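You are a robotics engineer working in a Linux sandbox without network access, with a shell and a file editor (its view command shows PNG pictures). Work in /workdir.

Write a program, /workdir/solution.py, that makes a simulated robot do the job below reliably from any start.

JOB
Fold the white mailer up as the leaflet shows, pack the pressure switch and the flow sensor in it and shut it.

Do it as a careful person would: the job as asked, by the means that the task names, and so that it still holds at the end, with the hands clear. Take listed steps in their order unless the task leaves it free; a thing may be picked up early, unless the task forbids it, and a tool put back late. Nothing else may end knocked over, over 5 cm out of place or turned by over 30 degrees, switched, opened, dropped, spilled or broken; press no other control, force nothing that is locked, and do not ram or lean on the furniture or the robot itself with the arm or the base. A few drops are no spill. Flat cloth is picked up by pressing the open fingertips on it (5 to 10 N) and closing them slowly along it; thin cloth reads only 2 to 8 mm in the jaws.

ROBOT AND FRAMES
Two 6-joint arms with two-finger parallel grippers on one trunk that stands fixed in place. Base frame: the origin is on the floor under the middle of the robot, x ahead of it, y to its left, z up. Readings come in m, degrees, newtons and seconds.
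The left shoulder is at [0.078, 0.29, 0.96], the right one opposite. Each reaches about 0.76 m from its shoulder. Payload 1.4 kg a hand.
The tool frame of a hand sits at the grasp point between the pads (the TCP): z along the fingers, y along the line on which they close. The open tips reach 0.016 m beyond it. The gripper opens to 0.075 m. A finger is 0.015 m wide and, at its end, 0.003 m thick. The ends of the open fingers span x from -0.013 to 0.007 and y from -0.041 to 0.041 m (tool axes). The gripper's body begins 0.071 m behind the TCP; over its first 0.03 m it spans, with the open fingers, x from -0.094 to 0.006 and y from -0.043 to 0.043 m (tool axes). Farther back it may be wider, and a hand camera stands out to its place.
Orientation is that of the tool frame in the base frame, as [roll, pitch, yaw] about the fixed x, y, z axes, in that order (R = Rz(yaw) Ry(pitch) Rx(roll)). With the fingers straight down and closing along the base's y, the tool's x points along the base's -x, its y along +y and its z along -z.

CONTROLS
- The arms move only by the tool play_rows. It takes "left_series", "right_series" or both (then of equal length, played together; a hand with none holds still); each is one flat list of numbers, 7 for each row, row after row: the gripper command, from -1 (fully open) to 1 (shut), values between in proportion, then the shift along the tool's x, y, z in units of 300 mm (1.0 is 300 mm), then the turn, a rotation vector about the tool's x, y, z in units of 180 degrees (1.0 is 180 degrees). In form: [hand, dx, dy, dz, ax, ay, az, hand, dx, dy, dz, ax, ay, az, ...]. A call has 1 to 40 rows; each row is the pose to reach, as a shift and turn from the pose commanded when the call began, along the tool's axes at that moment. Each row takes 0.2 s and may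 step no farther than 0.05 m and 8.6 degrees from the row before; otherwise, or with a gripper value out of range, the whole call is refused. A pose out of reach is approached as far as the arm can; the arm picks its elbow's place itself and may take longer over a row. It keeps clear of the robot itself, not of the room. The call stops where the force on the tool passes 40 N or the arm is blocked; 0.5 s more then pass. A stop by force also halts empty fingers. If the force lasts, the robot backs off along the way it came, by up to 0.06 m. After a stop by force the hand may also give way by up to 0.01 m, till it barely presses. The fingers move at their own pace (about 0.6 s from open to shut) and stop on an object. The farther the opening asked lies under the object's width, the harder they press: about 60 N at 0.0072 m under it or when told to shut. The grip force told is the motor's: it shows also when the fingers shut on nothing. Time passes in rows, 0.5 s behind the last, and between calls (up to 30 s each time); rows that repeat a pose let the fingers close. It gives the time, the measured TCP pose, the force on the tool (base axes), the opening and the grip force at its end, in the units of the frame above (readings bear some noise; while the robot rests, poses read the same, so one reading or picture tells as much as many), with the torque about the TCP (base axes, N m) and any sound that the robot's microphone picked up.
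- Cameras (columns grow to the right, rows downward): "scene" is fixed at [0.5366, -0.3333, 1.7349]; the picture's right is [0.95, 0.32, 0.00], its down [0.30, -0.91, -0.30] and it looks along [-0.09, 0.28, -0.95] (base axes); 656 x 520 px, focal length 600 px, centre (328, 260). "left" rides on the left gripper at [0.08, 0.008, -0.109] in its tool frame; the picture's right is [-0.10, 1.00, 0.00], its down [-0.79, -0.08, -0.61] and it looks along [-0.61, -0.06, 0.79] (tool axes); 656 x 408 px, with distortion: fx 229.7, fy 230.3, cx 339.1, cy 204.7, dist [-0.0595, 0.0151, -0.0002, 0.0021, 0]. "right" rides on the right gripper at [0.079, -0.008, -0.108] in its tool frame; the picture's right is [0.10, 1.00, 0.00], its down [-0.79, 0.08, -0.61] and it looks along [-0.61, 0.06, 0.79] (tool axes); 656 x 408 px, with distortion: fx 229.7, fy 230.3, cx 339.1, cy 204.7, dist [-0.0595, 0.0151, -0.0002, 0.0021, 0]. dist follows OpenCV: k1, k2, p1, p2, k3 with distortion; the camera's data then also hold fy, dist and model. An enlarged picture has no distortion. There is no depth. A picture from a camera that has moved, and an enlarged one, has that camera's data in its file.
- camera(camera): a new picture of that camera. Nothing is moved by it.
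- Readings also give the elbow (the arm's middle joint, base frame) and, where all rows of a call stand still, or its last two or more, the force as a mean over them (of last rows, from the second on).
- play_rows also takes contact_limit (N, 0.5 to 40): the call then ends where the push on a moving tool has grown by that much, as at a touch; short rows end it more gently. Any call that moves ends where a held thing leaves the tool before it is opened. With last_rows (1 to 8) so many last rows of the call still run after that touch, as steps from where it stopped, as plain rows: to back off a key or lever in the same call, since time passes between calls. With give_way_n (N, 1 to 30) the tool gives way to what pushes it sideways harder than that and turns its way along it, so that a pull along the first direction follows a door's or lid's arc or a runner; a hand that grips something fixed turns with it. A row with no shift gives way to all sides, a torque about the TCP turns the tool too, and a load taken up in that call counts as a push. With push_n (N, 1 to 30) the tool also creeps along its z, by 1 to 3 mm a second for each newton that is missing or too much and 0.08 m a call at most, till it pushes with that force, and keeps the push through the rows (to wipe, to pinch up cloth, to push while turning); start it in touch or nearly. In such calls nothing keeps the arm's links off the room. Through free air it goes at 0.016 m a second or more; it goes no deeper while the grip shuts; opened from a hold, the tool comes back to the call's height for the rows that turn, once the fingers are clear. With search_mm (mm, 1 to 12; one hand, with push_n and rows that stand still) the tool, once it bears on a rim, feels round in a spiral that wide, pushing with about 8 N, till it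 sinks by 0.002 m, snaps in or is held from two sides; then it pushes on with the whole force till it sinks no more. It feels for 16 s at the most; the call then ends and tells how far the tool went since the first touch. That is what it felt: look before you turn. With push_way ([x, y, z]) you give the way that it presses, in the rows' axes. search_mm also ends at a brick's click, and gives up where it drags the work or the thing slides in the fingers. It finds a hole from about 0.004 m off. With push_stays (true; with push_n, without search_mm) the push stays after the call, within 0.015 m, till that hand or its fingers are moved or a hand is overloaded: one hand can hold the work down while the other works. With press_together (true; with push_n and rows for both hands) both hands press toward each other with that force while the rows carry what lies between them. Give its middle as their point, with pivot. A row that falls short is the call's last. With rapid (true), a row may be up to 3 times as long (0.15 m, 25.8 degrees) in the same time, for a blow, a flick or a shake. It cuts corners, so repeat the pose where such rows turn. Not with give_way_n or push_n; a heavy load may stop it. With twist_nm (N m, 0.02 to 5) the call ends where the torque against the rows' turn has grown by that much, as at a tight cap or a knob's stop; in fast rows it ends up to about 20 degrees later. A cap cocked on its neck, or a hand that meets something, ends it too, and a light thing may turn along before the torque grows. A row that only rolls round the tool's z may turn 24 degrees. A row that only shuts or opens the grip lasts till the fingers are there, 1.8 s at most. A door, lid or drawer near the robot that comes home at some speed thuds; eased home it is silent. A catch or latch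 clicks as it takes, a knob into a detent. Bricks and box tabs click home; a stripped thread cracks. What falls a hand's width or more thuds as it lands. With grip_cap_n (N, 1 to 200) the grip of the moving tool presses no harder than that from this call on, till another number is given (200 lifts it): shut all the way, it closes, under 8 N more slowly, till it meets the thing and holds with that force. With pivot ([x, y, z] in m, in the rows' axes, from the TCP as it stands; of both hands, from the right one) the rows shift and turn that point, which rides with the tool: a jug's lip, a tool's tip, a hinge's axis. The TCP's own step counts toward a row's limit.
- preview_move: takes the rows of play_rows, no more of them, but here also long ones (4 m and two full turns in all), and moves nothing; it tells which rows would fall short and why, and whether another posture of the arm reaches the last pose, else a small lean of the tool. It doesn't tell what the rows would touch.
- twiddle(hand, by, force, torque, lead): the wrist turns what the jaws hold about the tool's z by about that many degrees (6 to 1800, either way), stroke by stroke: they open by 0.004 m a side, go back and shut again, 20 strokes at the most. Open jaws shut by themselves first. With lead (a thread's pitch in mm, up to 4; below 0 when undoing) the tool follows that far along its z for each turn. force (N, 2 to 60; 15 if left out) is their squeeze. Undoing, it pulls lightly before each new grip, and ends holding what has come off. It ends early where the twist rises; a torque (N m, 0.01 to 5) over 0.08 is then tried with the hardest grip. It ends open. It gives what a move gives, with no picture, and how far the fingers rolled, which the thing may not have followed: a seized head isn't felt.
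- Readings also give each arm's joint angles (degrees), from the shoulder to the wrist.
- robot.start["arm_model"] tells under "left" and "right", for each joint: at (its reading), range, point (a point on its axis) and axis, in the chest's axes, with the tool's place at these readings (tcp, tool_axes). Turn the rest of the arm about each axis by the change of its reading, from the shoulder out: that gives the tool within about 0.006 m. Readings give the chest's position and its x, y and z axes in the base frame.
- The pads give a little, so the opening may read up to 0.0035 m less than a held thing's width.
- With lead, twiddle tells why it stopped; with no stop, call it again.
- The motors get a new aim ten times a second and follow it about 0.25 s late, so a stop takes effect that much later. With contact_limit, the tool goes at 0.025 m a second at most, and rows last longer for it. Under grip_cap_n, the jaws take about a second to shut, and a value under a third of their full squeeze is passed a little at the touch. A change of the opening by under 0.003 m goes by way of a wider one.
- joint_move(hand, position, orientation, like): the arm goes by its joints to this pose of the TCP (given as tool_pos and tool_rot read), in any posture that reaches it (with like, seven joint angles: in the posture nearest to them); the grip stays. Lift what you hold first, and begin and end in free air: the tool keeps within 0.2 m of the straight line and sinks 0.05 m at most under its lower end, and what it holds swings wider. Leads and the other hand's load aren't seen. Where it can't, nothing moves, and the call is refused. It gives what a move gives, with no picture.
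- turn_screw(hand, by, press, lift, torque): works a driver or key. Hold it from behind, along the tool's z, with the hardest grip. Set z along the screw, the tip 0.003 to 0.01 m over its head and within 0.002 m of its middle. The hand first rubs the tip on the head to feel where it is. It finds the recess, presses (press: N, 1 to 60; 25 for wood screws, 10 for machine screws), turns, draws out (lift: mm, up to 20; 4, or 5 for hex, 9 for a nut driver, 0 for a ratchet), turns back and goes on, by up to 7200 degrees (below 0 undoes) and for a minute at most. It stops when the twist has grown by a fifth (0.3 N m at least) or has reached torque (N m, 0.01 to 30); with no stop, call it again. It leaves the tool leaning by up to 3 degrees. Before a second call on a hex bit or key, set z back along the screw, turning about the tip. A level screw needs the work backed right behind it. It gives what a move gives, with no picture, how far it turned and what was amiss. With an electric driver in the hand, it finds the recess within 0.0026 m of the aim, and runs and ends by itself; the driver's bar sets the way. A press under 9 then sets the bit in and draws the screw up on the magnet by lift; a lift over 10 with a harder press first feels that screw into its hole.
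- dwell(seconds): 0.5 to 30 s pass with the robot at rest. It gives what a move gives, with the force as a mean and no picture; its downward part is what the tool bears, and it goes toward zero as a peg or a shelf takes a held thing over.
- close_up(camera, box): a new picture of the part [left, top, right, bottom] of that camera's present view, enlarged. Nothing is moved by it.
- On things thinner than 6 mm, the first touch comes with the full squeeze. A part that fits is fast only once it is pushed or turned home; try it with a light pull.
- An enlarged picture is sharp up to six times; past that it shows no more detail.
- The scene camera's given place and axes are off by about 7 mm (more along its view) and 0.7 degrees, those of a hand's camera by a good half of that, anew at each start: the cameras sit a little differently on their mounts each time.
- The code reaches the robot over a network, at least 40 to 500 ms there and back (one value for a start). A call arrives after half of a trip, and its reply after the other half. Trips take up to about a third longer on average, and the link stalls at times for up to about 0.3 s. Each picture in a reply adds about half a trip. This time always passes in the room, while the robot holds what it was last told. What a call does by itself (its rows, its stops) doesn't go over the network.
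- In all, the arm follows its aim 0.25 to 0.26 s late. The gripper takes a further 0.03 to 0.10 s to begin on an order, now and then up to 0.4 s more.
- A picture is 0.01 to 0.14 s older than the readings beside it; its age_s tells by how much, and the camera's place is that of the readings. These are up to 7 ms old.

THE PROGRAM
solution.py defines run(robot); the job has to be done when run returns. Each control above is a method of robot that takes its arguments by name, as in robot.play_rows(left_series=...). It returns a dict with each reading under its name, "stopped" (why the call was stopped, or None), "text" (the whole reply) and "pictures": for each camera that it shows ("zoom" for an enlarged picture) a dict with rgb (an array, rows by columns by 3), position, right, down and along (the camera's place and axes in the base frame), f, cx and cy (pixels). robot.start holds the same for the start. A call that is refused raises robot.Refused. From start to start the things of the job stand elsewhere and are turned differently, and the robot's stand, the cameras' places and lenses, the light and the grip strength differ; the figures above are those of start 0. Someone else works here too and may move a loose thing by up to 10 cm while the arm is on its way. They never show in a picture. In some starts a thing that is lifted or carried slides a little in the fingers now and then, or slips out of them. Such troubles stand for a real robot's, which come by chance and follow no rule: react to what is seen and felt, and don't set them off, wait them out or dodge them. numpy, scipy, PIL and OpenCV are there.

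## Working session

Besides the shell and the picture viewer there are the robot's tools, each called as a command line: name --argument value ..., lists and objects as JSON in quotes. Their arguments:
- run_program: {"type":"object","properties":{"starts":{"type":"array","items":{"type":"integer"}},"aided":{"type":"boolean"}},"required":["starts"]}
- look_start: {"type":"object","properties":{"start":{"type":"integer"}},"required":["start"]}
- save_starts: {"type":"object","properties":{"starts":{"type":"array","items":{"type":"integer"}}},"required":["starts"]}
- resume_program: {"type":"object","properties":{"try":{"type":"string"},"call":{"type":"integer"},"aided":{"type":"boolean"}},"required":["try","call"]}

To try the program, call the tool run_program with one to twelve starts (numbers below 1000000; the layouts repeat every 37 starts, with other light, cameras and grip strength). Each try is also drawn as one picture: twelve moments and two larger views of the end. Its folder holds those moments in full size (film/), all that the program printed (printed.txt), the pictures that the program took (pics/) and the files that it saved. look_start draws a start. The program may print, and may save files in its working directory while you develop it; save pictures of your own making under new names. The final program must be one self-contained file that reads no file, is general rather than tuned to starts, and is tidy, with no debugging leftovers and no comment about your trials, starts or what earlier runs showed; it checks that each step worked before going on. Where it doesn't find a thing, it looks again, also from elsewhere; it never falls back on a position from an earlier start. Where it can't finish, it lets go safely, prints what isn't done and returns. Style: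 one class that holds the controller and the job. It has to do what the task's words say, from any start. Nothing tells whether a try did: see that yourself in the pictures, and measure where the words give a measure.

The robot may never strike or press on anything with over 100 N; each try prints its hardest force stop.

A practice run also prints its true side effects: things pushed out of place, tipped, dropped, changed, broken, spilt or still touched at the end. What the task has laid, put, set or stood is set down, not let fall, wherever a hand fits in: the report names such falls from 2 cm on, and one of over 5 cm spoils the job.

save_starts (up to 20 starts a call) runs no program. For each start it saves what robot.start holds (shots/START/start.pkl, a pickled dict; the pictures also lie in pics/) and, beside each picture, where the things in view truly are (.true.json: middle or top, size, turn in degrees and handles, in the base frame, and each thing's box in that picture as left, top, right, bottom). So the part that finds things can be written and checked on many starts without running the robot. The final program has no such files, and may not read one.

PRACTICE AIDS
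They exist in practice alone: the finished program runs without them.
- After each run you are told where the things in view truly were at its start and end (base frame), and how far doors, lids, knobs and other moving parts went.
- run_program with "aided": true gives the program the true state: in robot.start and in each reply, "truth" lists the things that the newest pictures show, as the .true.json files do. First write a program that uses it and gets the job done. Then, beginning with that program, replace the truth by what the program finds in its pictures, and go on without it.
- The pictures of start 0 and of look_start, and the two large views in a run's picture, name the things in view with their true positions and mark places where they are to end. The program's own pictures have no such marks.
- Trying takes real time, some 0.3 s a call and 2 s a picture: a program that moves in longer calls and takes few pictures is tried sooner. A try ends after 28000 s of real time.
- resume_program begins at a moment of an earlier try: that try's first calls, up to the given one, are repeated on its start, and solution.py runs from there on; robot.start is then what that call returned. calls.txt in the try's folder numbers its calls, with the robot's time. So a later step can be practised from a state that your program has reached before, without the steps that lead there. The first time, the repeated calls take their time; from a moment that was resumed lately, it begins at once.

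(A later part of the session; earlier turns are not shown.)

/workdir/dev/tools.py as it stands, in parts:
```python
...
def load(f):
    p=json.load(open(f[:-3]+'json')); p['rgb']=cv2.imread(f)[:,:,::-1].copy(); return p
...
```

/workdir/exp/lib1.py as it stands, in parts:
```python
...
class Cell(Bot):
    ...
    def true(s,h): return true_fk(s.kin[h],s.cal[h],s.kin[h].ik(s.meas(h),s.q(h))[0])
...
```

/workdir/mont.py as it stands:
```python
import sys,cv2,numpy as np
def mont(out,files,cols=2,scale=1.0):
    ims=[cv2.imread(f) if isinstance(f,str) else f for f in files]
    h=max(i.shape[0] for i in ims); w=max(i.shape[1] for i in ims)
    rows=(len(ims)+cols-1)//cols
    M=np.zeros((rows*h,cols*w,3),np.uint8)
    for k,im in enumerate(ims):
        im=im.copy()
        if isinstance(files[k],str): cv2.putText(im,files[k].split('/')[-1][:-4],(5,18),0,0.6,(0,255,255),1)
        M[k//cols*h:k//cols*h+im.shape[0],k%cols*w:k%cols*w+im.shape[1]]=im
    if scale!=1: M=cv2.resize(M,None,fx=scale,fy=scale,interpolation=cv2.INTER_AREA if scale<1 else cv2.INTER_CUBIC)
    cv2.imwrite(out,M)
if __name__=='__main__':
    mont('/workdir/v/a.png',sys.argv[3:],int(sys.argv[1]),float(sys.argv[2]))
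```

```bash
cd /workdir && cat src/a_geo.py; cat dev/tools.py; cat build.py; cat o.sh
```

```text
"""Folds the white mailer, packs the pressure switch and the flow sensor in it and shuts it.

Lengths are in mm and angles in degrees. The world frame is the robot's base frame raised to the bench top.
The mailer's frame lies on the bench under the middle of its floor: u to its right, v toward its lid, z up.
"""
import itertools
import re
from collections import namedtuple

import cv2
import numpy as np
from scipy.ndimage import gaussian_filter1d, map_coordinates
from scipy.optimize import least_squares
from scipy.spatial import ConvexHull, cKDTree
from scipy.spatial.transform import Rotation

inv, norm = np.linalg.inv, np.linalg.norm
X, Y, Z = np.eye(3)
LEFT, SCENE, RIGHT = -1, 0, 1
HANDS = {LEFT: "left", RIGHT: "right"}
CAMERAS = {**HANDS, SCENE: "scene"}


# ---------------------------------------------------------------- poses

def cos(degrees):
    return np.cos(np.radians(degrees))


def sin(degrees):
    return np.sin(np.radians(degrees))


def atan(y, x):
    return np.degrees(np.arctan2(y, x))


def wrap(degrees):
    return (degrees + 180) % 360 - 180


def unit(v):
    v = np.asarray(v, float)
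    return v / np.maximum(norm(v, axis=-1, keepdims=True), 1e-12)


def pose(position=(0, 0, 0), rotation=np.eye(3)):
    position, rotation = np.asarray(position), np.asarray(rotation)
    out = np.zeros(np.broadcast_shapes(position.shape[:-1], rotation.shape[:-2]) + (4, 4))
    out[..., :3, :3], out[..., :3, 3], out[..., 3, 3] = rotation, position, 1
    return out


def turn(axis, degrees, about=(0, 0, 0)):
    """The motion that turns round an axis through a point; degrees may be an array."""
    a, b, c = axis
    cross = np.array([[0, -c, b], [c, 0, -a], [-b, a, 0]])
    degrees = np.asarray(degrees, float)[..., None, None]
    rotation = np.eye(3) + sin(degrees) * cross + (1 - cos(degrees)) * (cross @ cross)
    return pose(about - rotation @ about, rotation)


def lying(x, y, yaw):
    return pose((x, y, 0)) @ turn(Z, yaw)


def yaw_of(frame):
    return atan(frame[1, 0], frame[0, 0])


def nudge(six):
    """A small motion from three shifts and a rotation vector."""
    return pose(six[:3], Rotation.from_rotvec(six[3:6], degrees=True).as_matrix())


def carry(frame, points):
    """Points given in a frame (or in each of a stack of frames), in the frame's parent."""
    points = np.asarray(points, float)
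    if points.ndim == 1:
        return frame[..., :3, :3] @ points + frame[..., :3, 3]
    return points @ np.swapaxes(frame[..., :3, :3], -1, -2) + frame[..., None, :3, 3]


def aim(tip, along, camera_side):
    """The hand's pose with its fingertips at a point, its fingers along a direction and its camera to one side."""
    z = unit(along)
    x = unit(camera_side - z * (z @ camera_side))
    return pose(tip, np.column_stack([x, np.cross(z, x), z]))


def leaning(heading, lean):
    """The direction that leans from straight down toward a heading."""
    return np.array([cos(heading) * sin(lean), sin(heading) * sin(lean), -cos(lean)])


def apart(a, b):
    """Distance and angle between poses."""
    trace = (a[..., :3, :3] * b[..., :3, :3]).sum((-1, -2))
    return norm(a[..., :3, 3] - b[..., :3, 3], axis=-1), np.degrees(np.arccos(np.clip((trace - 1) / 2, -1, 1)))


def between(a, b, shares):
    shares = np.asarray(shares)[:, None]
    twist = Rotation.from_matrix(a[:3, :3].T @ b[:3, :3]).as_rotvec()
    return pose(a[:3, 3] + shares * (b[:3, 3] - a[:3, 3]), a[:3, :3] @ Rotation.from_rotvec(shares * twist).as_matrix())


# ---------------------------------------------------------------- the arms
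# A hand's pose is that of its tool frame moved out to the fingertips.

BENCH = 740.0
TIP = 16.0
JAWS = 75.0
SHOULDER_X, SHOULDER_Y, SHOULDER_Z = 60.0, 300.0, 960.0 - BENCH
UPPER_ARM, FOREARM, FOREARM_RISE, WRIST, PALM, PALM_OFFSET = 264.0, 245.0, 60.0, 74.0, 166.3 + TIP, 43.9
JOINT_RANGE = np.array([[-148, 173], [-88, 118], [2, 175], [-88, 88], [2, 178], [-118, 118]], float)
JOINT_ZERO = np.array([0, 0, 90, 0, 90, 0], float)
JOINT_STIFFNESS = np.array([330, 330, 330, 15, 16, 11]) * 1e3 * np.pi / 180
PARKED = np.array([-25, -15, 125, 60, 90, 0], float)


def chain(side, joints):
    """The hand's pose, and a point and the direction of each joint's axis, for one or many sets of joint angles."""
    top = SHOULDER_Z + UPPER_ARM + FOREARM_RISE
    points = np.array([[0, 0, SHOULDER_Z], [20, 0, SHOULDER_Z], [20, 0, SHOULDER_Z + UPPER_ARM], [20 + FOREARM, 0, top],
                       [20 + FOREARM + WRIST, 0, top], [55 + FOREARM + WRIST, 0, top]]) + (SHOULDER_X, -side * SHOULDER_Y, 0)
    axes = np.array([side * Z, Y, Y, Y, -side * Z, side * X])
    link, moved_points, moved_axes = np.eye(4), [], []
    for point, axis, angle in zip(points, axes, np.moveaxis(joints - JOINT_ZERO, -1, 0)):
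        link = link @ turn(axis, angle, point)
        moved_points.append(carry(link, point))
        moved_axes.append(link[..., :3, :3] @ axis)
    hand = link @ pose(points[4] + (PALM, 0, -PALM_OFFSET), np.column_stack([-Z, Y, X]))
    return hand, np.stack(moved_points, -2), np.stack(moved_axes, -2)


def solve(side, hand):
    """Joint angles for one or many poses of the hand. Out of reach, the elbow's angle falls below its range."""
    wrist = carry(hand, (-PALM_OFFSET, 0, -PALM)) - (SHOULDER_X, -side * SHOULDER_Y, SHOULDER_Z)
    pan = atan(wrist[..., 1], wrist[..., 0])
    local = turn(Z, -pan) @ hand
    pitch = atan(-local[..., 2, 2], local[..., 0, 2])
    swing = np.degrees(np.arcsin(np.clip(local[..., 1, 2], -1, 1)))
    roll = atan(local[..., 1, 0], local[..., 1, 1])
    out = norm(wrist[..., :2], axis=-1) - 20 - WRIST * cos(pitch)
    up = wrist[..., 2] + WRIST * sin(pitch)
    lower = np.hypot(FOREARM, FOREARM_RISE)
    stretch = (out ** 2 + up ** 2 - UPPER_ARM ** 2 - lower ** 2) / (2 * UPPER_ARM * lower)
    bend = np.degrees(np.arccos(np.clip(stretch, -1, 1)))
    shoulder = atan(out, up) - atan(lower * sin(bend), UPPER_ARM + lower * cos(bend))
    elbow = bend + atan(FOREARM_RISE, FOREARM)
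    return np.stack([side * pan, shoulder, np.where(stretch < 1, elbow, 100 * (1 - stretch)),
                     pitch - shoulder - elbow + 90, 90 - side * swing, side * roll], -1)


# What the readings don't tell of an arm: six joint offsets, its camera's seat (shift, turn) and its shoulder's shift.
# Of the scene camera: its seat.
ARM_SPREAD = np.array([.3, .3, .3, 3, 3, 3, 3, 3, 3, .3, .3, .3, 4, 4, 10])
FAULT_SPREAD = {LEFT: ARM_SPREAD, RIGHT: ARM_SPREAD, SCENE: np.array([7, 7, 15, .6, .6, .6])}
SHOULDER_PITCH = 1.2


def sag(side, joints):
    """How far the joints stand beyond their readings under the weight of the wrist and the hand."""
    hand, points, axes = chain(side, joints)
    masses = np.stack([points[..., 4, :], points[..., 5, :], carry(hand, (-44, 0, -111))], -2)
    levers = np.einsum("m,...jmi->...ji", (0.47, 0.4, 0.7), masses[..., None, :, :] - points[..., None, :])
    moments = (np.cross(levers, -9.81e-3 * Z) * axes).sum(-1)
    return moments * (0, 0, 0, 0.48, 1.25, 0) + (0, SHOULDER_PITCH, 0, 0, 0, 0)


def shoulder_seat(faults):
    return pose(faults[12:]) @ turn(Y, -SHOULDER_PITCH, (SHOULDER_X, 0, SHOULDER_Z - 41))


def true_hand(side, joints, faults):
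    """Where the hand is when its joints read so."""
    return shoulder_seat(faults) @ chain(side, joints + faults[:6] + sag(side, joints))[0]


def true_joints(side, hand, faults):
    """What the joints read when the hand is there."""
    joints = solve(side, inv(shoulder_seat(faults)) @ hand) - faults[:6]
    return joints - sag(side, joints - sag(side, joints))


def strain(side, joints, pushes):
    """How far the soft joints must be led on for the fingertips to exert these forces and moments (N, N mm)."""
    hand, points, axes = chain(side, joints)
    levers = np.concatenate([np.cross(axes, hand[..., None, :3, 3] - points), axes], -1)
    return (levers @ pushes[..., None])[..., 0] / JOINT_STIFFNESS


def beads(a, b, radius, count):
    return np.column_stack([np.linspace(a, b, count), np.full(count, radius)])


FINGER_BALLS = np.vstack([[(0, 0, -5, 7), (-4, 0, -16, 10), (-6, 0, -29, 12), (-8, 3, -45, 15), (-10, 9, -62, 17), (-10, 13, -78, 17)],
                          beads((-20, 0, -36), (-84, 4, -74), 12, 5), beads((-32, 6, -66), (-58, 6, -78), 16, 2)])
PALM_BALLS = np.vstack([beads((x, -33, -95), (x, 33, -95), 12, 5) for x in (-86, -65, -44, -24, -4)]
                       + [beads((-44, 0, -126), (-44, 0, -186), 30, 4), beads((-20, 0, -142), (70, 0, -142), 8, 7),
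                          [(86, 0, -138, 20)]])
FINGERS = 2 * len(FINGER_BALLS)
BALL_RADII = np.r_[FINGER_BALLS[:, 3], FINGER_BALLS[:, 3], PALM_BALLS[:, 3], [30] * 6, [35] * 10, [40] * 4]


def hull(side, joints, opening=0):
    """Middles of the balls (of BALL_RADII) that stand for an arm's bulk; the fingers come first."""
    hand, points, axes = chain(side, joints)
    shoulder, elbow, wrist, swivel = (points[..., i, :] for i in (1, 2, 3, 4))
    motor, across = -side * axes[..., 4, :], axes[..., 3, :]
    rods = ((swivel + 30 * motor, swivel + 75 * motor, 3), (swivel + 50 * motor, wrist, 3),
            (wrist - 15 * across, wrist + 15 * across, 2), (wrist, elbow, 8), ((shoulder + elbow) / 2, elbow, 4))
    finger = FINGER_BALLS[:, :3] + np.asarray(opening)[..., None, None] / 2 * Y
    return np.concatenate([carry(hand, part) for part in (finger, finger * (1, -1, 1), PALM_BALLS[:, :3])]
                          + [np.linspace(a, b, n, axis=-2) for a, b, n in rods], -2)


def joint_room(joints):
    """Degrees left to the nearest end of a joint's range; a nearly straight elbow counts as an end."""
    return np.minimum(joints - JOINT_RANGE[:, 0] - (0, 0, 22, 0, 10, 0), JOINT_RANGE[:, 1] - joints - (0, 0, 10, 0, 10, 0))


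# ---------------------------------------------------------------- the mailer
# A shape is a dict: where the floor lies (the keys of PLACE) and each panel's angle at its crease. What is left out is 0.

Panel = namedtuple("Panel", "parent hinge axis outline")
CARD = 3.0


def cut_panels():
    """The blank as it lies flat. Panels that come in pairs are named (kind, side)."""
    def both(half):
        return half + [(-u, v) for u, v in half[::-1] if u]

    ear = [(80, 54.7), (123, 54.7), (126.8, 58.8), (126.8, 88.6), (102, 103.2), (80, 104.8)]
    cut = {"floor": (None, (0, 0), X, both([(83.3, -51.5), (83.3, 51.5)])),
           "front": ("floor", (0, -51.5), -X, both([(0, -95.6), (5.5, -97), (9.3, -101), (10.9, -106.6), (80, -106.6), (80, -51.5)])),
           "back": ("floor", (0, 51.5), X, both([(80, 51.5), (80, 106.6)])),
           "lid": ("back", (0, 106.6), X, both([(72.1, 106.6), (72.1, 206.1)])),
           "tuck": ("lid", (0, 206.1), X, both([(67, 206.1), (67, 235), (65.5, 242.3), (61.3, 248.5), (55, 252.7), (48, 254.2)]))}
    for side in HANDS:
        pairs = {"front ear": ("front", [(u, -v) for u, v in ear[::-1]]),
                 "back ear": ("back", ear),
                 "outer": ("floor", [(83.3, -51.5), (88, -53.1), (138.4, -53.1), (138.4, 53.1), (88, 53.1), (83.3, 51.5)]),
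                 "top": (("outer", side), [(138.4, -49), (145.1, -48.7), (145.1, 48.7), (138.4, 49)]),
                 "inner": (("top", side), [(145.1, -48.7), (197.3, -45.8), (197.3, -9.8), (200.3, -7.8), (200.3, 7.8),
                                           (197.3, 9.8), (197.3, 45.8), (145.1, 48.7)]),
                 "wing": ("lid", [(72.1, 108.8), (79, 110), (87, 114), (95, 120.5), (103, 129.5), (110, 139.5),
                                  (117.3, 151.3), (117.3, 183.3), (72.1, 199)])}
        for kind, (parent, outline) in pairs.items():
            cut[kind, side] = (parent, (side * outline[0][0], 0), -side * Y, [(side * u, v) for u, v in outline][::side])
    return {name: Panel(parent, np.r_[hinge, CARD / 2], axis, np.column_stack([outline, np.full(len(outline), CARD / 2)]))
            for name, (parent, hinge, axis, outline) in cut.items()}


PANELS = cut_panels()
NAMES = list(PANELS)
PLACE = ("x", "y", "yaw", "z", "tip", "roll")


def folded(name, shape):
    """The motion that takes a panel from the flat blank to where the creases' angles put it."""
    panel = PANELS[name]
    if panel.parent is None:
        return np.eye(4)
    return folded(panel.parent, shape) @ turn(panel.axis, shape.get(name, 0), panel.hinge)


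def floor_frame(shape):
    x, y, yaw, z, tip, roll = (shape.get(key, 0) for key in PLACE)
    return pose(z * Z) @ lying(x, y, yaw) @ turn(X, tip, PANELS["back"].hinge) @ turn(Y, roll)


def panel_frames(shape):
    frames = {"floor": floor_frame(shape)}
    for name in NAMES[1:]:
        parent, hinge, axis, _ = PANELS[name]
        frames[name] = frames[parent] @ turn(axis, shape[name], hinge) if shape.get(name) else frames[parent]
    return np.array(list(frames.values()))


def on_panels(frames, panels, points, is_point=1):
    """Points (or directions) of the flat blank, each moved with the panel of that number."""
    return np.einsum("nij,nj->ni", frames[panels, :3, :3], points) + is_point * frames[panels, :3, 3]


def panel_chart():
    chart = np.full((2400, 2400), -1, np.int16)
    for number, panel in enumerate(PANELS.values()):
        cv2.fillPoly(chart, [np.round(panel.outline[:, 1::-1] * 4 + 1200).astype(np.int32)], number)
    return chart


PANEL_CHART = panel_chart()


def panel_at(points):
    """The number of the panel at points of the flat blank, or -1."""
    cells = np.clip(points[..., :2] * 4 + 1200.5, 0, 2399).astype(int)
    return PANEL_CHART[cells[..., 0], cells[..., 1]]


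def rim_samples(step=5.0):
    """Points along all cuts and creases: place, outward direction, panel, and the panel beyond the crease or -1."""
    samples = []
    for number, panel in enumerate(PANELS.values()):
        for a, b in zip(panel.outline, np.roll(panel.outline, -1, 0)):
            count, outward = int(round(norm(b - a) / step)), np.cross(unit(b - a), Z)
            for point in a + np.outer(np.arange(count) + 0.5, b - a) / count:
                beyond = panel_at(point + 0.6 * outward)
                if beyond < number:
                    samples.append((point, outward, number, beyond))
    return [np.array(column) for column in zip(*samples)]


RIM, RIM_OUTWARD, RIM_PANEL, RIM_BEYOND = rim_samples()
SHEET = np.array([p for p in itertools.product(np.arange(-196, 200, 8.), np.arange(-104, 254, 8.), [CARD / 2])
                  if panel_at(np.array(p)) >= 0])


def card_points(shape):
    """Points all over the mailer."""
    return on_panels(panel_frames(shape), np.r_[RIM_PANEL, panel_at(SHEET)], np.vstack([RIM, SHEET]))
import glob,json,pickle,sys,time,os
os.environ["OMP_NUM_THREADS"]=os.environ["OPENBLAS_NUM_THREADS"]="1"
open('/tmp/all.py','w').write(''.join(open(f).read() for f in sorted(glob.glob('/workdir/src/*.py')))); exec(compile(open('/tmp/all.py').read(),'/tmp/all.py','exec'))
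np.set_printoptions(precision=1,suppress=True,linewidth=220)
sys.path.insert(0,'/workdir')
from mont import mont
TRUE={'front':'front wall','back':'back wall','lid':'lid','tuck':'tuck flap'}
for _s,_n in HANDS.items(): TRUE.update({('front ear',_s):_n+' front ear',('back ear',_s):_n+' back ear',('outer',_s):_n+' outer wall',('top',_s):_n+' wall top',('inner',_s):_n+' inner wall',('wing',_s):_n+' lid wing'})
def short(k): return k if isinstance(k,str) else {'front ear':'fe','back ear':'be','outer':'out','inner':'in'}.get(k[0],k[0])+'LR'[k[1]>0]
def fmt(d,p=0): return ' '.join(f'{short(k)}={v:.{p}f}' for k,v in d.items())
def load(f):
    p=json.load(open(f[:-3]+'json')); p['rgb']=cv2.imread(f)[:,:,::-1].copy(); return p
def read_pose(r,s): return pose(1e3*np.array(r[HANDS[s]+'_tool_pos'])-BENCH*Z,Rotation.from_euler('xyz',r[HANDS[s]+'_tool_rot'],degrees=True).as_matrix())@pose(TIP*Z)
def arm_balls(r,faults):
    return np.vstack([np.c_[hull(s,solve(s,true_hand(s,solve(s,read_pose(r,s)),faults[s])),r[HANDS[s]+'_opening']*1e3),BALL_RADII] for s in HANDS])
def draw(view,shape,k=1,balls=False):
    im=cv2.resize(view.rgb[:,:,::-1],None,fx=k,fy=k); e=visible_edges(view,shape); m=matches([view],shape)[0]
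    for p,a in zip(e.pixel,m): cv2.circle(im,tuple((((p+.5)*k-.5)*16).astype(int)),16,(0,255,0) if a>.4 else (0,0,255),-1,16,4)
    if balls:
        for b in view.balls:
            d=b[:3]-view.pose[:3,3]; A=aim(b[:3],d,np.array([.3,.5,.7])); t=np.arange(0,360,20); P=pixels(view,carry(A,np.c_[cos(t),sin(t),0*t]*b[3]))
            if P.min()>-5e3: cv2.polylines(im,[(P*k).astype('i4')],True,(255,200,0),1)
    return im
def world(s):
    """a packer with the true layout of start s"""
    L=pickle.load(open('/workdir/v/layouts.pkl','rb'))[s]; F,T,cam=pickle.load(open(f'/workdir/v/leaf{s}.pkl','rb'))
    if s==22: F=lying(500,380,-47)
    if s==17: T=lying(500,-70,-50)
    p=MailerPacker.__new__(MailerPacker); p.faults={k:np.zeros(15) for k in HANDS}; p.L=L
    p.things={'leaflet':Block(F@turn(X,60)@pose((0,151,-100)),(420,302,100),0),TRAY:Block(T@pose(-3*Z),(190,125,14),0)}
    for k in(SWITCH,SENSOR):
        if k.split()[1] in L: p.things[k]=Block(pose(4*Z)@lying(*L[k.split()[1]]),BLOCKS[k],0)
    p.shape=dict(zip(PLACE,L['mailer']))
    p.bench=ConvexHull(np.vstack([card_points(p.shape),carry(F,SHEET_CORNERS),carry(T,CORNERS*BLOCKS[TRAY])])[:,:2]).equations
    return p
def study(act,starts=range(37),S=None):
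    S=STATIONS if S is None else S; o=[]
    for s in starts:
        G,m,c=world(s).leeway(act,S); o.append(f'{s}:{m.max():.1f}/{(m>1).sum()}@'+','.join(f'{v:.0f}' for v in G[c.argmin()]))
    print('  '.join(o),flush=True)
def why(p,act,place,lim=1.5):
    F=lying(*place); A={}; W={}
    def rec(k,v,i):
        if v<W.get(k,(lim,))[0]: W[k]=(round(float(v),1),i)
    sh={}
    for i,b in enumerate(act):
        if isinstance(b,float): F=lying(*(p.place+b*(place-p.place))); continue
        if isinstance(b,dict): sh.update(b); rec('card',p.mailer_room(F[None],sh)[0]/12,i); continue
        for m in moves_of(b):
            q=true_joints(m.side,F@m.hand,p.faults[m.side]); n='LR'[m.side>0]
            for j,v in enumerate(joint_room(q)): rec(f'{n}j{j+1}'+'-+'[int(q[j]>JOINT_RANGE[j].mean())],v/6,i)
            A[m.side]=hull(m.side,solve(m.side,F@m.hand),m.opening)
            for k,B in dict(p.things,trunk=TRUNK).items(): rec(n+k,((block_room(B,A[m.side])-BALL_RADII).min()-4)/10,i)
            rec(n+'table',(A[m.side][FINGERS:,2]-BALL_RADII[FINGERS:]).min()/5,i)
        if len(A)==2: rec('arms',(arms_room(A[-1],A[1])-4)/10,i)
    rec('bench',(p.bench_room(carry(F,PANELS["floor"].outline)).min()+25)/12,0)
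    print(place,W)
def clear(act,shape,name=''):
    """least room of palm/camera balls from the card and bench, and of fingers from the bench"""
    shape=dict(shape); o=[]
    for i,b in enumerate(act):
        if isinstance(b,dict): shape.update(b)
        elif not isinstance(b,float):
            T=cKDTree(card_points(shape))
            for m in moves_of(b):
                B=carry(m.hand,PALM_BALLS[:,:3]); d=T.query(B)[0]-PALM_BALLS[:,3]-1.5; f=FINGER_BALLS[:,:3]+m.opening/2*Y; f=carry(m.hand,np.vstack([f[1:],f[1:]*(1,-1,1)]))
                o.append((d.min(),(B[:,2]-PALM_BALLS[:,3]).min(),(f[:,2]-np.tile(FINGER_BALLS[1:,3],2)).min(),i))
    o=np.array(o); print(name,*[f'{n} {o[:,k].min():.0f}@{o[o[:,k].argmin(),3]:.0f}' for k,n in enumerate(('card','bench','fingers'))])
def state(run,key):
    st=pickle.loads(pickle.load(open(glob.glob(f'/workdir/runs/{run}*/marks.pkl')[0],'rb'))[key])[1]
    p=MailerPacker.__new__(MailerPacker); p.__dict__.update(st); p.moves={k:Move(*v) for k,v in p.moves.items()}; p.things={k:Block(*v) for k,v in p.things.items()}; return p
"""build.py final | build.py LAST SNAGS [STEP run...] | build.py snippet.py run:call..."""
import sys,glob,pickle,base64,zlib
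src=''.join(open(f).read() for f in sorted(glob.glob('/workdir/src/*.py'))); a=sys.argv[1:]; S=[]; snip=''
def marks(r): return [(d.split('/')[-1],pickle.load(open(d+'/marks.pkl','rb'))) for d in sorted(glob.glob(f'/workdir/runs/{r}' if '_' in r else f'/workdir/runs/{r}_*'))]
if a[0].endswith('.py'):
    snip=open(a[0]).read(); compile(snip,'snip','exec')
    for r,c in (x.split(':') for x in a[1:]): S.append(pickle.loads(marks(r)[0][1]['c'+c]))
    a=[0,0]
if a[0]!='final':
    for r in a[3:]:
        for d,M in marks(r):
            if int(a[2]) in M: S.append(pickle.loads(M[int(a[2])])); print(d,'call',S[-1][2]['n'],end='; ')
    src+=open('/workdir/dev/wrap.py').read()+f"SNIP={snip!r}\nLAST={a[0]}\nSNAGS={a[1]}\nSTATES={base64.b64encode(zlib.compress(pickle.dumps(S)))!r}\n"
compile(src,'solution.py','exec'); open('/workdir/solution.py','w').write(src)
for r in "$@"; do for f in /workdir/runs/${r}*/out.txt; do echo "#" $(basename $(dirname $f)); grep -v "  cal" $f; done; done
```

```bash
cd /workdir && cat dev/wrap.py; sh o.sh 070; ls runs | tail -8; ls runs/070*/; ls runs/070*/film
```

```text
# ---- development wrapper
import pickle,base64,zlib,sys,time,traceback
def run(robot):
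    out=open('out.txt','w'); say=lambda *a:print(*a,file=out,flush=True)
    TRUE={'front':'front wall','back':'back wall','lid':'lid','tuck':'tuck flap'}
    for s,n in HANDS.items(): TRUE.update({('front ear',s):n+' front ear',('back ear',s):n+' back ear',('outer',s):n+' outer wall',('top',s):n+' wall top',('inner',s):n+' inner wall',('wing',s):n+' lid wing'})
    short=lambda k:k if isinstance(k,str) else {'front ear':'fe','back ear':'be','outer':'out','inner':'in'}.get(k[0],k[0])+'LR'[k[1]>0]
    D=dict(n=0,ang={},said={},W=None,box=None,items={}); marks={}; looks=[]; states=pickle.loads(zlib.decompress(base64.b64decode(STATES)))
    class Spy:
        Refused=robot.Refused; start=robot.start
        def __getattr__(s,name):
            def call(**k):
                r=getattr(robot,name)(**k); D['n']+=1; th={t['name']:t for t in r.get('truth') or []}
                D['ang'].update({k:th['white mailer '+n]['now'] for k,n in TRUE.items() if 'white mailer '+n in th})
                if 'white mailer' in th: D['box']=th['white mailer']
                D['items'].update({k:th[k] for k in ITEMS if k in th})
                for k in r:
                    if 'reach' in k or 'heard' in k or (k=='stopped' and r[k]): say('   !',D['n'],k[:12],str(r[k])[:60])
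                return r
            return call
    p=MailerPacker(Spy()); first=0
    if states:
        key=lambda r:np.r_[r['left_tool_pos'],r['right_tool_pos'],r['time_s']/100]
        first,st,D,scene=min(states,key=lambda s:norm(key(s[1]['reading'])-key(robot.start))); st.pop('reading')
        p.__dict__.update(st); p.moves={k:Move(*v) for k,v in p.moves.items()}; p.things={k:Block(*v) for k,v in p.things.items()}
        Spy.start={'pictures':{'scene':dict(scene,rgb=np.zeros((520,656,3),'u1'))}}
    def truebox():
        m=D['box']
        if m is None: return None
        B=lying(m['centre'][0]*1e3,m['centre'][1]*1e3,m['yaw'])
        if D['W'] is None: D['W']=p.frame@inv(B)
        return D['W']@B
    def status(sides=()):
        t=''; B=truebox(); f=sys._getframe(2)
        while f.f_code.co_name in('perform','begin','look','travel','park','<listcomp>','w'): f=f.f_back
        for s in sides:
            e=carry(inv(p.frame),p.hand(s)[:3,3]); c=carry(inv(p.frame),p.moves[s].hand[:3,3]); t+=' %s(%.0f %.0f %.0f)%+.0f%+.0f%+.0f o%.1f F%.0f'%('LR'[s>0],*c,*(e-c),p.opening(s),norm(p.reading[HANDS[s]+'_ft_force']))
        if B is not None:
            E=inv(p.frame)@B; k=(round(E[0,3]),round(E[1,3]),round(yaw_of(E)),round(D['box']['tilt']))
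            if k!=D.get('k'): t+=' box%s'%(k,)
            D['k']=k
        for k,v in D['ang'].items():
            if abs(v-D['said'].get(k,0))>=2: t+=f' {short(k)}={v:.0f}'; D['said'][k]=v
        return f"{D['n']} {f.f_code.co_name}:"+t
    def spy(name,after):
        real=getattr(p,name)
        def w(*a,**k):
            r=real(*a,**k); after(r,*a,**k); mark(None); return r
        setattr(p,name,w)
    spy('perform',lambda r,act,*a,**k:say(status(sorted({m.side for b in act if not isinstance(b,(dict,float)) for m in moves_of(b)}))))
    spy('station',lambda r,*a,**k:say('   station %.0f,%.0f,%.0f %.1f from %.0f,%.0f,%.0f'%(*r[0],r[1],*p.place)))
    spy('calibrate',lambda r,shots:len(r)%4==1 and say('   cal',r.round(1),*[p.faults[s][[3,4,5,14]].round(1) for s in HANDS]))
    real=p.make_out; realfit=fit; last={}
    def spyfit(*a):
        last['s']=realfit(*a); last['n']=last.get('n',0)+1; return last['s']
    globals()['fit']=spyfit
    def w(views,doubt,unsure):
        L=dict(n=D['n'],views=[(cv2.imencode('.png',v.rgb)[1],)+tuple(v)[2:] for v in views],before=dict(p.shape),doubt=doubt,unsure=unsure); looks.append(L); last['n']=0
        try: return real(views,doubt,unsure)
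        finally:
            B=truebox(); L['after']=dict(p.shape)
            if B is not None: L['true']=dict(D['ang'],x=B[0,3],y=B[1,3],yaw=yaw_of(B))
            t=status()
            if 'slide' not in t or last['n']>2: say(t,'LOOK %.2f/%.0f%s'%(last['s'].agreement,last['s'].count,'*'*(last['n']>2)),*[f"{short(k)}~{p.shape.get(k,0):.0f}"+(f"({D['ang'][k]:.0f})" if k in D['ang'] else '') for k in NAMES if abs(p.shape.get(k,0)-D['ang'].get(k,L['before'].get(k,0)))>3.5])
    spy('look',lambda *a,**k:0)
    p.make_out=w; p.say=say; p.D=D
    steps=p.steps()
    def mark(i):
        st={k:v for k,v in p.__dict__.items() if not callable(v) and k not in('robot','D')}
        st.update(reading={k:v for k,v in p.reading.items() if k not in('pictures','truth')},moves={k:tuple(v) for k,v in p.moves.items()},things={k:tuple(v) for k,v in p.things.items()})
        b=pickle.dumps((i or 0,st,D,{k:v for k,v in Spy.start['pictures']['scene'].items() if k!='rgb'}))
        if i is None: marks[f"c{D['n']}"]=b
        else: marks.setdefault(i,b)
    snags=[]
    def wrapped(i,words,step):
        def w():
            mark(i); say(f"== {i} {words} t={p.reading['time_s']:.0f} cpu={time.process_time():.0f}")
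            try: step()
            except Snag as e:
                say(status(HANDS),'SNAG',str(e)[:70],[f.name for f in traceback.extract_tb(e.__traceback__) if f.name not in('w','require')]); snags.append(e)
                if len(snags)>SNAGS: raise SystemExit
                raise
            mark(i+1)
        return words,w
    p.steps=lambda:[wrapped(i,*s) for i,s in enumerate(steps)][first:LAST+1]
    try: exec(SNIP,{**globals(),'p':p,'say':say}) if SNIP else p.do_job()
    except Snag as e: say(status(HANDS),'SNAG',e)
    except SystemExit: pass
    except Exception: say(traceback.format_exc()[-500:])
    finally: say(f"== end t={p.reading['time_s']:.0f} cpu={time.process_time():.0f}"); pickle.dump(marks,open('marks.pkl','wb')); pickle.dump(looks,open('looks.pkl','wb'))
# 070_start3
114 steady: L(-56 70 108)-3-7-3 o1.9 F8 box(-1, -16, 0, 0) back=74 lid=4
117 approach: box(2, -3, 0, 0) LOOK 0.89/638 feL~0(-5) feR~0(-5)
118 fold_ears: R(47 33 32)+2-2+0 o0.0 F4 box(1, -4, 0, 0) beR=148
119 fold_ears: R(47 -33 27)+3+1-1 o0.0 F4 beR=76 feR=141
120 fold_ears: R(117 -12 79)+1-1-4 o0.0 F1 feR=72
122 fold_ears: box(0, -3, 0, 0) LOOK 0.90/627 feL~0(-5)
123 steady: L(-56 70 108)-2-2-2 o1.9 F10 back=78 lid=1
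126 approach: box(-1, -3, 0, 0) LOOK 0.92/698 feL~0(-5)
127 crease_side: L(-56 71 108)-3-3-2 o1.9 F5 R(178 -3 30)+0-1-2 o0.0 F2 box(-2, -7, 0, 4) outR=13 topR=7 inR=6
128 crease_side: R(50 -3 85)+2+1-1 o0.0 F4 box(-2, -7, 0, 0) beR=120 front=67 outR=96 topR=32 inR=12 feR=104
129 crease_side: R(190 -3 100)+0+1-1 o0.0 F2 beR=76 outR=47 topR=13 inR=1 feR=72
131 crease_side: box(-1, -1, 0, 0) LOOK 0.89/750 feL~0(-5) topR~5(13) inR~5(1)
   station 380,124,-82 3.4 from 372,127,-58
133 bring: L(-55 76 108)-1-1-0 o1.9 F4 box(0, 4, 1, 0)
136 approach: box(0, -2, 1, 0) LOOK 0.88/797 feL~0(-5) topR~5(13) inR~5(1)
137 take: R(56 73 108)-0-0+2 o2.2 F3 box(0, -1, 1, 0)
138 leave: L(-117 78 151)+1-0+2 o32.2 F4 box(0, -1, 0, 0)
   station 380,-44,-106 3.2 from 385,124,-82
140 bring: R(56 73 108)-3-2+2 o1.9 F2 box(-5, -7, 0, 0) back=75
141 steady: R(56 70 108)-1-4-0 o1.9 F7 box(-3, -8, 0, 0)
144 approach: box(-3, 1, 0, 0) LOOK 0.78/595 feL~0(-5) topR~5(13) inR~5(1)
145 fold_ears: L(-47 32 31)-2-2-1 o0.0 F3 box(-1, -3, 1, 0) beL=152
146 fold_ears: L(-47 -35 28)-2+1-0 o0.0 F1 feL=142 beL=78
147 fold_ears: L(-117 -14 82)-0-2-2 o0.0 F2 feL=74
149 fold_ears: box(1, -1, 1, 0) LOOK 0.86/734 topR~5(13) inR~5(1)
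   station 430,-56,-98 1.6 from 369,-39,-105
151 bring: R(59 82 108)-1-0+2 o1.9 F4 box(-1, 5, -1, 0) lid=4 outR=43
152 steady: R(56 70 108)-0-1-0 o1.9 F12 box(-2, -3, 0, 0) back=77 lid=2
155 approach: box(0, -2, 1, 0) LOOK 0.85/646 beR~71(76) outR~47(43) topR~5(13) inR~5(1)
156 first_side: L(-86 -3 91)-1-2-3 o0.0 F3 R(58 72 108)-1-2-1 o1.9 F8 box(0, -3, 1, 0) feL=89 beL=89 outL=88 topL=6 inL=5
157 first_side: R(58 38 109)-0+2+0 o2.2 F11 box(1, -6, 1, 0) lid=13 wingL=-2 beR=80
158 first_side: L(-73 -3 29)+1+21+17 o26.4 F26 box(5, 2, -5, 2) back=79 lid=23 beR=76 wingR=-2 topL=56 inL=90
159 first_side: L(-80 -3 30)+9+22+15 o18.7 F26 box(4, 5, -6, 1) back=77 topL=49 inL=105
160 leave: R(119 33 152)+1-0+0 o31.7 F2 box(7, 4, -6, 0) lid=9 wingR=-0 topL=46
162 first_side: box(-1, -1, 1, 0) LOOK 0.90/766 feL~74(89) beL~79(89) topL~62(46) topR~5(13) inR~5(1)
164 first_side: L(-80 -3 30)+3+11+7 o20.4 F17 R(18 -54 44)+14-1-6 o0.0 F10 box(-1, 19, 10, 0) topL=44 inL=110
165 first_side: L(-80 -3 30)+3+15+10 o20.6 F15 R(18 -89 89)-1-0-1 o0.0 F1
166 first_side: L(-80 -3 30)+1+18+12 o14.4 F11 box(1, 9, 3, 3) inL=117
167 first_side: L(-80 -3 30)+15+16+11 o13.2 F12 box(13, 8, 3, 0) topL=47 inL=119
168 first_side: L(-80 -3 30)+10+17+11 o11.5 F10 box(12, 6, 2, 1) outL=90 inL=122
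== end t=384 cpu=13
064_start3
064_start9
065_start3
066_start28
067_start3
068_start28
069_start3
070_start3
calls.txt
film
film.png
looks.pkl
marks.pkl
out.txt
pics
printed.txt
solution.py
00_233s.png
01_245s.png
02_264s.png
03_264s.png
04_278s.png
05_294s.png
06_311s.png
07_327s.png
08_346s.png
09_346s.png
10_365s.png
11_384s.png
```

View /workdir/runs/070_start3/film.png

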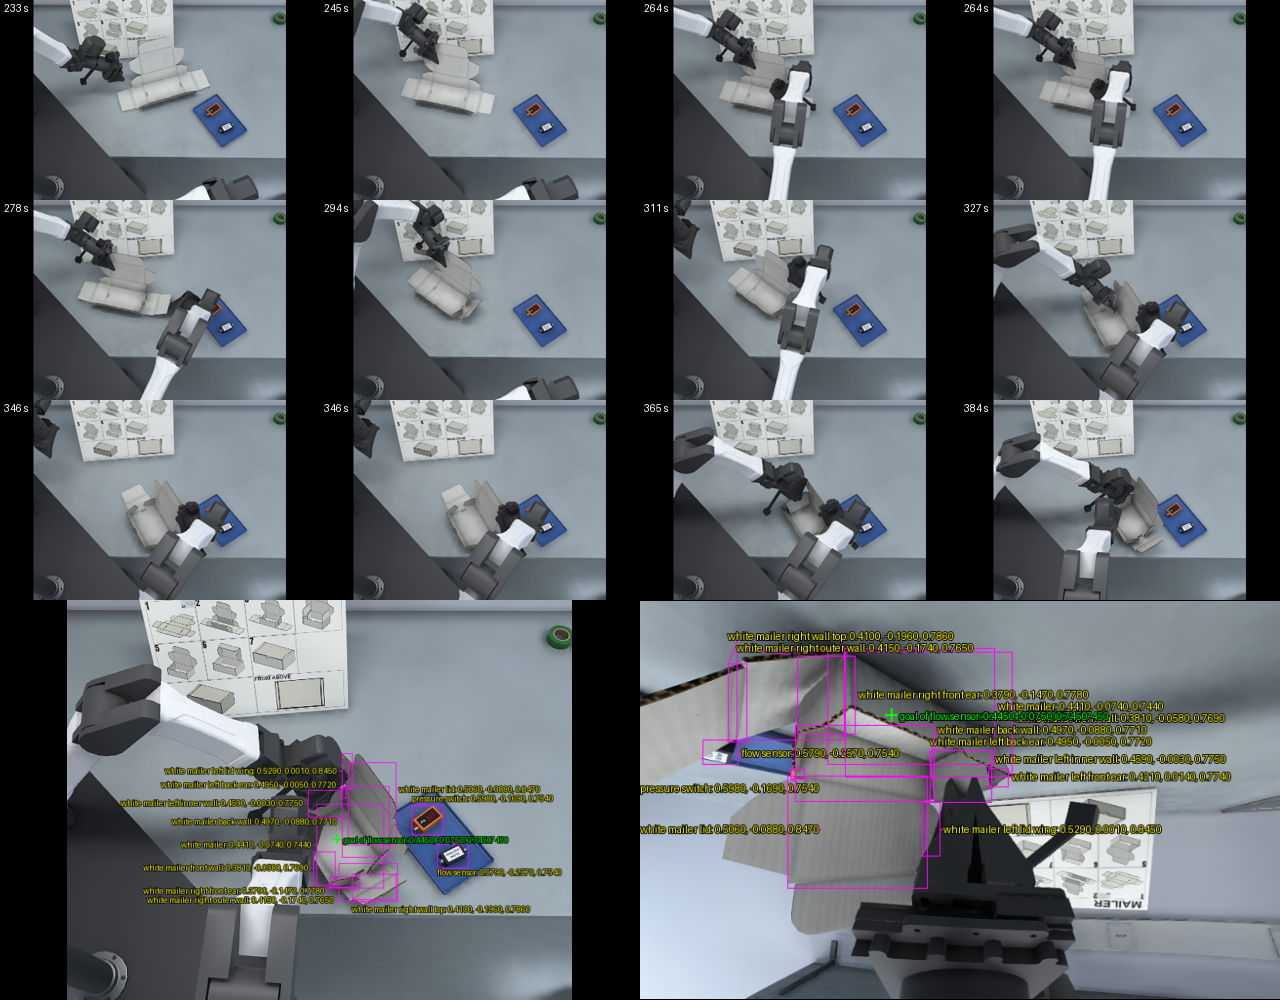

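```bash
cd /workdir && ls runs/070_start3/pics | tail -20; cat mont.py; ls exp; cat dev/sub.py
```

```text
172_right.json
172_right.png
173_zoom.json
173_zoom.png
181_left.json
181_left.png
182_zoom.json
182_zoom.png
187_left.json
187_left.png
188_zoom.json
188_zoom.png
194_left.json
194_left.png
195_zoom.json
195_zoom.png
202_right.json
202_right.png
203_zoom.json
203_zoom.png
import sys,cv2,numpy as np
def mont(out,files,cols=2,scale=1.0):
    ims=[cv2.imread(f) if isinstance(f,str) else f for f in files]
    h=max(i.shape[0] for i in ims); w=max(i.shape[1] for i in ims)
    rows=(len(ims)+cols-1)//cols
    M=np.zeros((rows*h,cols*w,3),np.uint8)
    for k,im in enumerate(ims):
        im=im.copy()
        if isinstance(files[k],str): cv2.putText(im,files[k].split('/')[-1][:-4],(5,18),0,0.6,(0,255,255),1)
        M[k//cols*h:k//cols*h+im.shape[0],k%cols*w:k%cols*w+im.shape[1]]=im
    if scale!=1: M=cv2.resize(M,None,fx=scale,fy=scale,interpolation=cv2.INTER_AREA if scale<1 else cv2.INTER_CUBIC)
    cv2.imwrite(out,M)
if __name__=='__main__':
    mont('/workdir/v/a.png',sys.argv[3:],int(sys.argv[1]),float(sys.argv[2]))
a_geo_old.py
box0.py
e1.py
e10.py
e11.py
e12.py
e13.py
e14.py
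e15.py
e16.py
e17.py
e18.py
e19.py
e2.py
e20.py
e21.py
e22_lidclose.py
e3.py
e4.py
e5.py
e6.py
e7.py
e8.py
e9.py
lib0.py
lib1.py
vis0.py
def sub(f,a,b):
    f=f if '/' in f else __import__('glob').glob(f'/workdir/src/{f}_*.py')[0]
    s=open(f).read(); assert s.count(a)==1,(f,a,s.count(a)); open(f,'w').write(s.replace(a,b))
def redef(f,name,text):
    """replace a def (function or method) by new text"""
    import re
    f=__import__('glob').glob(f'/workdir/src/{f}_*.py')[0]; s=open(f).read()
    m=re.search(r'^( *)def '+name+r'\(.*\n(?:\n*\1 .*\n)*',s,re.M); assert m,name
    open(f,'w').write(s[:m.start()]+text.lstrip('\n')+(s[m.end():] if text else s[m.end():].lstrip('\n')))
```

```bash
cd /workdir && sh o.sh 067 068 069 | cut -c1-170 | head -70; cat x.py
```

```text
# 067_start3
   station 390,16,-14 0.5 from 398,11,-9
70 approach: box(1, -1, 0, 0) LOOK 0.94/426
71 crease_walls: L(-35 -77 1)-2-2+1 o63.1 F19 R(30 -126 6)+0+0+1 o0.0 F4 box(1, -5, 0, 0)
72 crease_walls: L(-35 -76 14)-4+2-3 o57.8 F23 box(1, -6, 0, 0) front=24
73 crease_walls: R(30 -92 13)-1-3-6 o0.0 F4 box(1, -6, 1, 0)
74 crease_walls: L(-35 -77 73)-2-1-1 o74.9 F2 box(-1, 2, 2, 2) front=11
76 crease_walls: L(0 92 3)-5+3+2 o0.0 F25 box(-1, 2, 2, 3) back=3
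77 crease_walls: R(30 -91 28)+1-1+1 o0.0 F2 box(-2, 12, 2, 37) back=37
78 crease_walls: L(10 20 3)-2+4+3 o0.0 F23 box(0, -1, 2, 0) back=34 front=34
80 crease_walls: box(-1, -1, 0, 0) LOOK 0.89/563
81 fold_front: R(30 -10 18)-3-8+6 o0.0 F18 box(0, 4, 1, 0) feL=-14 front=142 feR=-14
82 fold_front: R(30 -21 34)-1-2-1 o0.0 F3 feL=-5 front=132 feR=-5
83 fold_front: R(30 -34 42)-1-1-3 o0.0 F4 front=112
84 fold_front: R(30 -49 46)+0-1-4 o0.0 F3 front=91
85 fold_front: R(30 -64 44)+1-0-2 o0.0 F3 front=73
86 fold_front: R(30 -87 75)+1-1-2 o0.0 F3
87 fold_front: L(-16 20 68)+0-0-1 o0.0 F1
90 fold_front: box(0, 0, 0, 0) LOOK 0.86/796 feL~0(-5) feR~0(-5)
93 approach: box(-2, -1, 0, 0) LOOK 0.89/446 feL~0(-5) feR~0(-5)
94 take: R(45 -60 30)+0-0+1 o2.4 F2
   station 440,40,-26 2.6 from 402,13,-6
96 bring: R(45 -60 30)-3+0+2 o2.4 F5 box(-6, 0, 1, 1)
99 approach: box(2, 0, -1, 1) LOOK 0.89/554 feL~0(-5) feR~0(-5)
100 take: L(-99 78 20)-0-1+1 o2.2 F0
101 leave: R(50 -84 102)-0+1-1 o32.4 F1
   station 520,52,-30 2.9 from 433,43,-24
103 fold_back: L(-99 25 21)+5-3+7 o2.4 F13 box(11, -9, 0, 4) back=136
104 fold_back: L(-99 54 34)-1+1+0 o1.9 F3 box(4, 1, 0, 1) back=86
105 leave: L(-156 57 82)+1+1-0 o31.9 F3 box(5, -3, 3, 0) back=68
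107 fold_back: box(-1, -2, 0, 0) LOOK 0.90/682 feL~0(-5) feR~0(-5)
== end t=232 cpu=14
# 068_start28
   station 370,64,-10 0.5 from 365,71,-8
81 approach: box(0, -1, 0, 0) LOOK 0.92/299
82 crease_walls: L(-35 -77 1)-0-2-1 o62.4 F19 R(30 -127 6)-0-1-1 o0.0 F3 box(-1, -1, 0, 0)
83 crease_walls: L(-35 -76 14)-2+2-4 o56.1 F19 box(-1, -2, 0, 0) front=23
84 crease_walls: R(30 -92 13)-0-2-3 o0.0 F4
85 crease_walls: L(-35 -77 73)-2-1-2 o75.0 F2 box(-3, 5, 2, 1) front=10
87 crease_walls: L(0 92 3)-3+2+0 o0.0 F22 box(-3, 6, 2, 2)
88 crease_walls: R(30 -91 28)+1-0+1 o0.0 F2 box(-2, 15, 2, 37) back=36
89 crease_walls: L(10 20 3)-3+3+0 o0.0 F24 box(-2, 4, 2, 0) back=34 front=28
91 crease_walls: box(-1, 2, 0, 0) LOOK 0.80/343
92 fold_front: R(30 -10 18)-3-7+7 o0.0 F20 box(-1, 5, 1, 0) feR=-13 feL=-13 front=142
93 fold_front: R(30 -21 34)-2-1-0 o0.0 F3 feR=-3 feL=-3 front=131
94 fold_front: R(30 -34 42)-1-0-2 o0.0 F2 box(0, 5, 1, 0) front=112
95 fold_front: R(30 -49 46)+1+0-3 o0.0 F4 front=92
96 fold_front: R(30 -64 44)+1-0-3 o0.0 F4 front=72
97 fold_front: R(30 -87 75)+1-0-3 o0.0 F4
98 fold_front: L(-16 20 68)+1-0-0 o0.0 F2
101 fold_front: box(0, 2, 0, 0) LOOK 0.88/698
104 approach: box(-2, -1, 0, 0) LOOK 0.93/614
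105 take: R(45 -61 30)-1+1-0 o2.4 F3 box(-3, -1, 0, 0)
   station 320,220,-30 1.8 from 367,79,-5
107 bring: R(45 -61 30)+0+1+1 o2.4 F5 box(-1, -1, 0, 2) front=70
110 approach: box(3, -7, 1, 2) LOOK 0.85/575
111 take: L(-99 79 18)-1-2+3 o2.1 F2 box(4, -8, 1, 2) back=31
112 leave: R(51 -90 101)-1-0-1 o32.4 F1
   station 550,112,-22 1.4 from 320,228,-31
114 fold_back: L(-99 25 21)+6-2+8 o2.7 F10 box(11, 3, 1, 4) beL=-4 outL=3 back=137 lid=2
115 fold_back: L(-99 54 34)+7+2+7 o2.1 F5 box(12, 4, 0, 2) beL=-0 back=87
116 leave: L(-156 57 82)+1+1-1 o32.1 F2 box(12, -1, 3, 0) outL=1 back=67
118 fold_back: box(-3, 0, 0, 0) LOOK 0.84/660
== end t=226 cpu=12
# 069_start3
110 approach: box(-2, 0, 0, 0) LOOK 0.92/695 feL~0(-5) feR~0(-5)
111 take: L(-56 92 102)-1-1-0 o1.9 F2 box(-1, -1, 0, 0)
   station 390,136,-58 2.6 from 524,46,-27
113 bring: L(-56 92 102)-1+1-0 o1.9 F3 box(1, -1, 1, 0)
114 steady: L(-56 70 108)-3-5-3 o1.9 F6 box(-2, -12, 0, 0) back=75 lid=3
p.fold_ears(RIGHT); p.crease_side(RIGHT); p.fold_ears(LEFT); p.first_side(LEFT)
```

```bash
cd /workdir && python3 - <<'E'
import json,glob
f=sorted(glob.glob('shots/3/pics/*scene*.true.json'))[0]
d=json.load(open(f))
d=d if isinstance(d,list) else d.get('things',d)
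for t in d:
    if 'mailer' in t['name'] and 'right' not in t['name']: print({k:v for k,v in t.items() if k not in('box','centre','top')})
E
```

```text
{'name': 'white mailer', 'size': [0.166, 0.103, 0.003], 'yaw': 45.0, 'tilt': 0, 'foot_top_z': [0.74, 0.743]}
{'name': 'white mailer inside', 'size': [0.122, 0.076], 'yaw': 45.0}
{'name': 'mailer leaflet', 'size': [0.42, 0.193, 0.265], 'yaw': -39.0, 'tilt': 0, 'foot_top_z': [0.74, 1.005]}
{'name': 'white mailer tuck flap', 'handles': [[0.298, 0.154, 0.741]], 'moves': 'turns', 'axis': [0.7, 0.71, 0.0], 'pivot': [0.327, 0.126, 0.741], 'now': -0.0, 'shut_open': [90.0, 0.0]}
{'name': 'white mailer lid', 'moves': 'turns', 'axis': [0.7, 0.71, 0.0], 'pivot': [0.397, 0.055, 0.741], 'now': -0.0, 'shut_open': [90.0, 0.0]}
```

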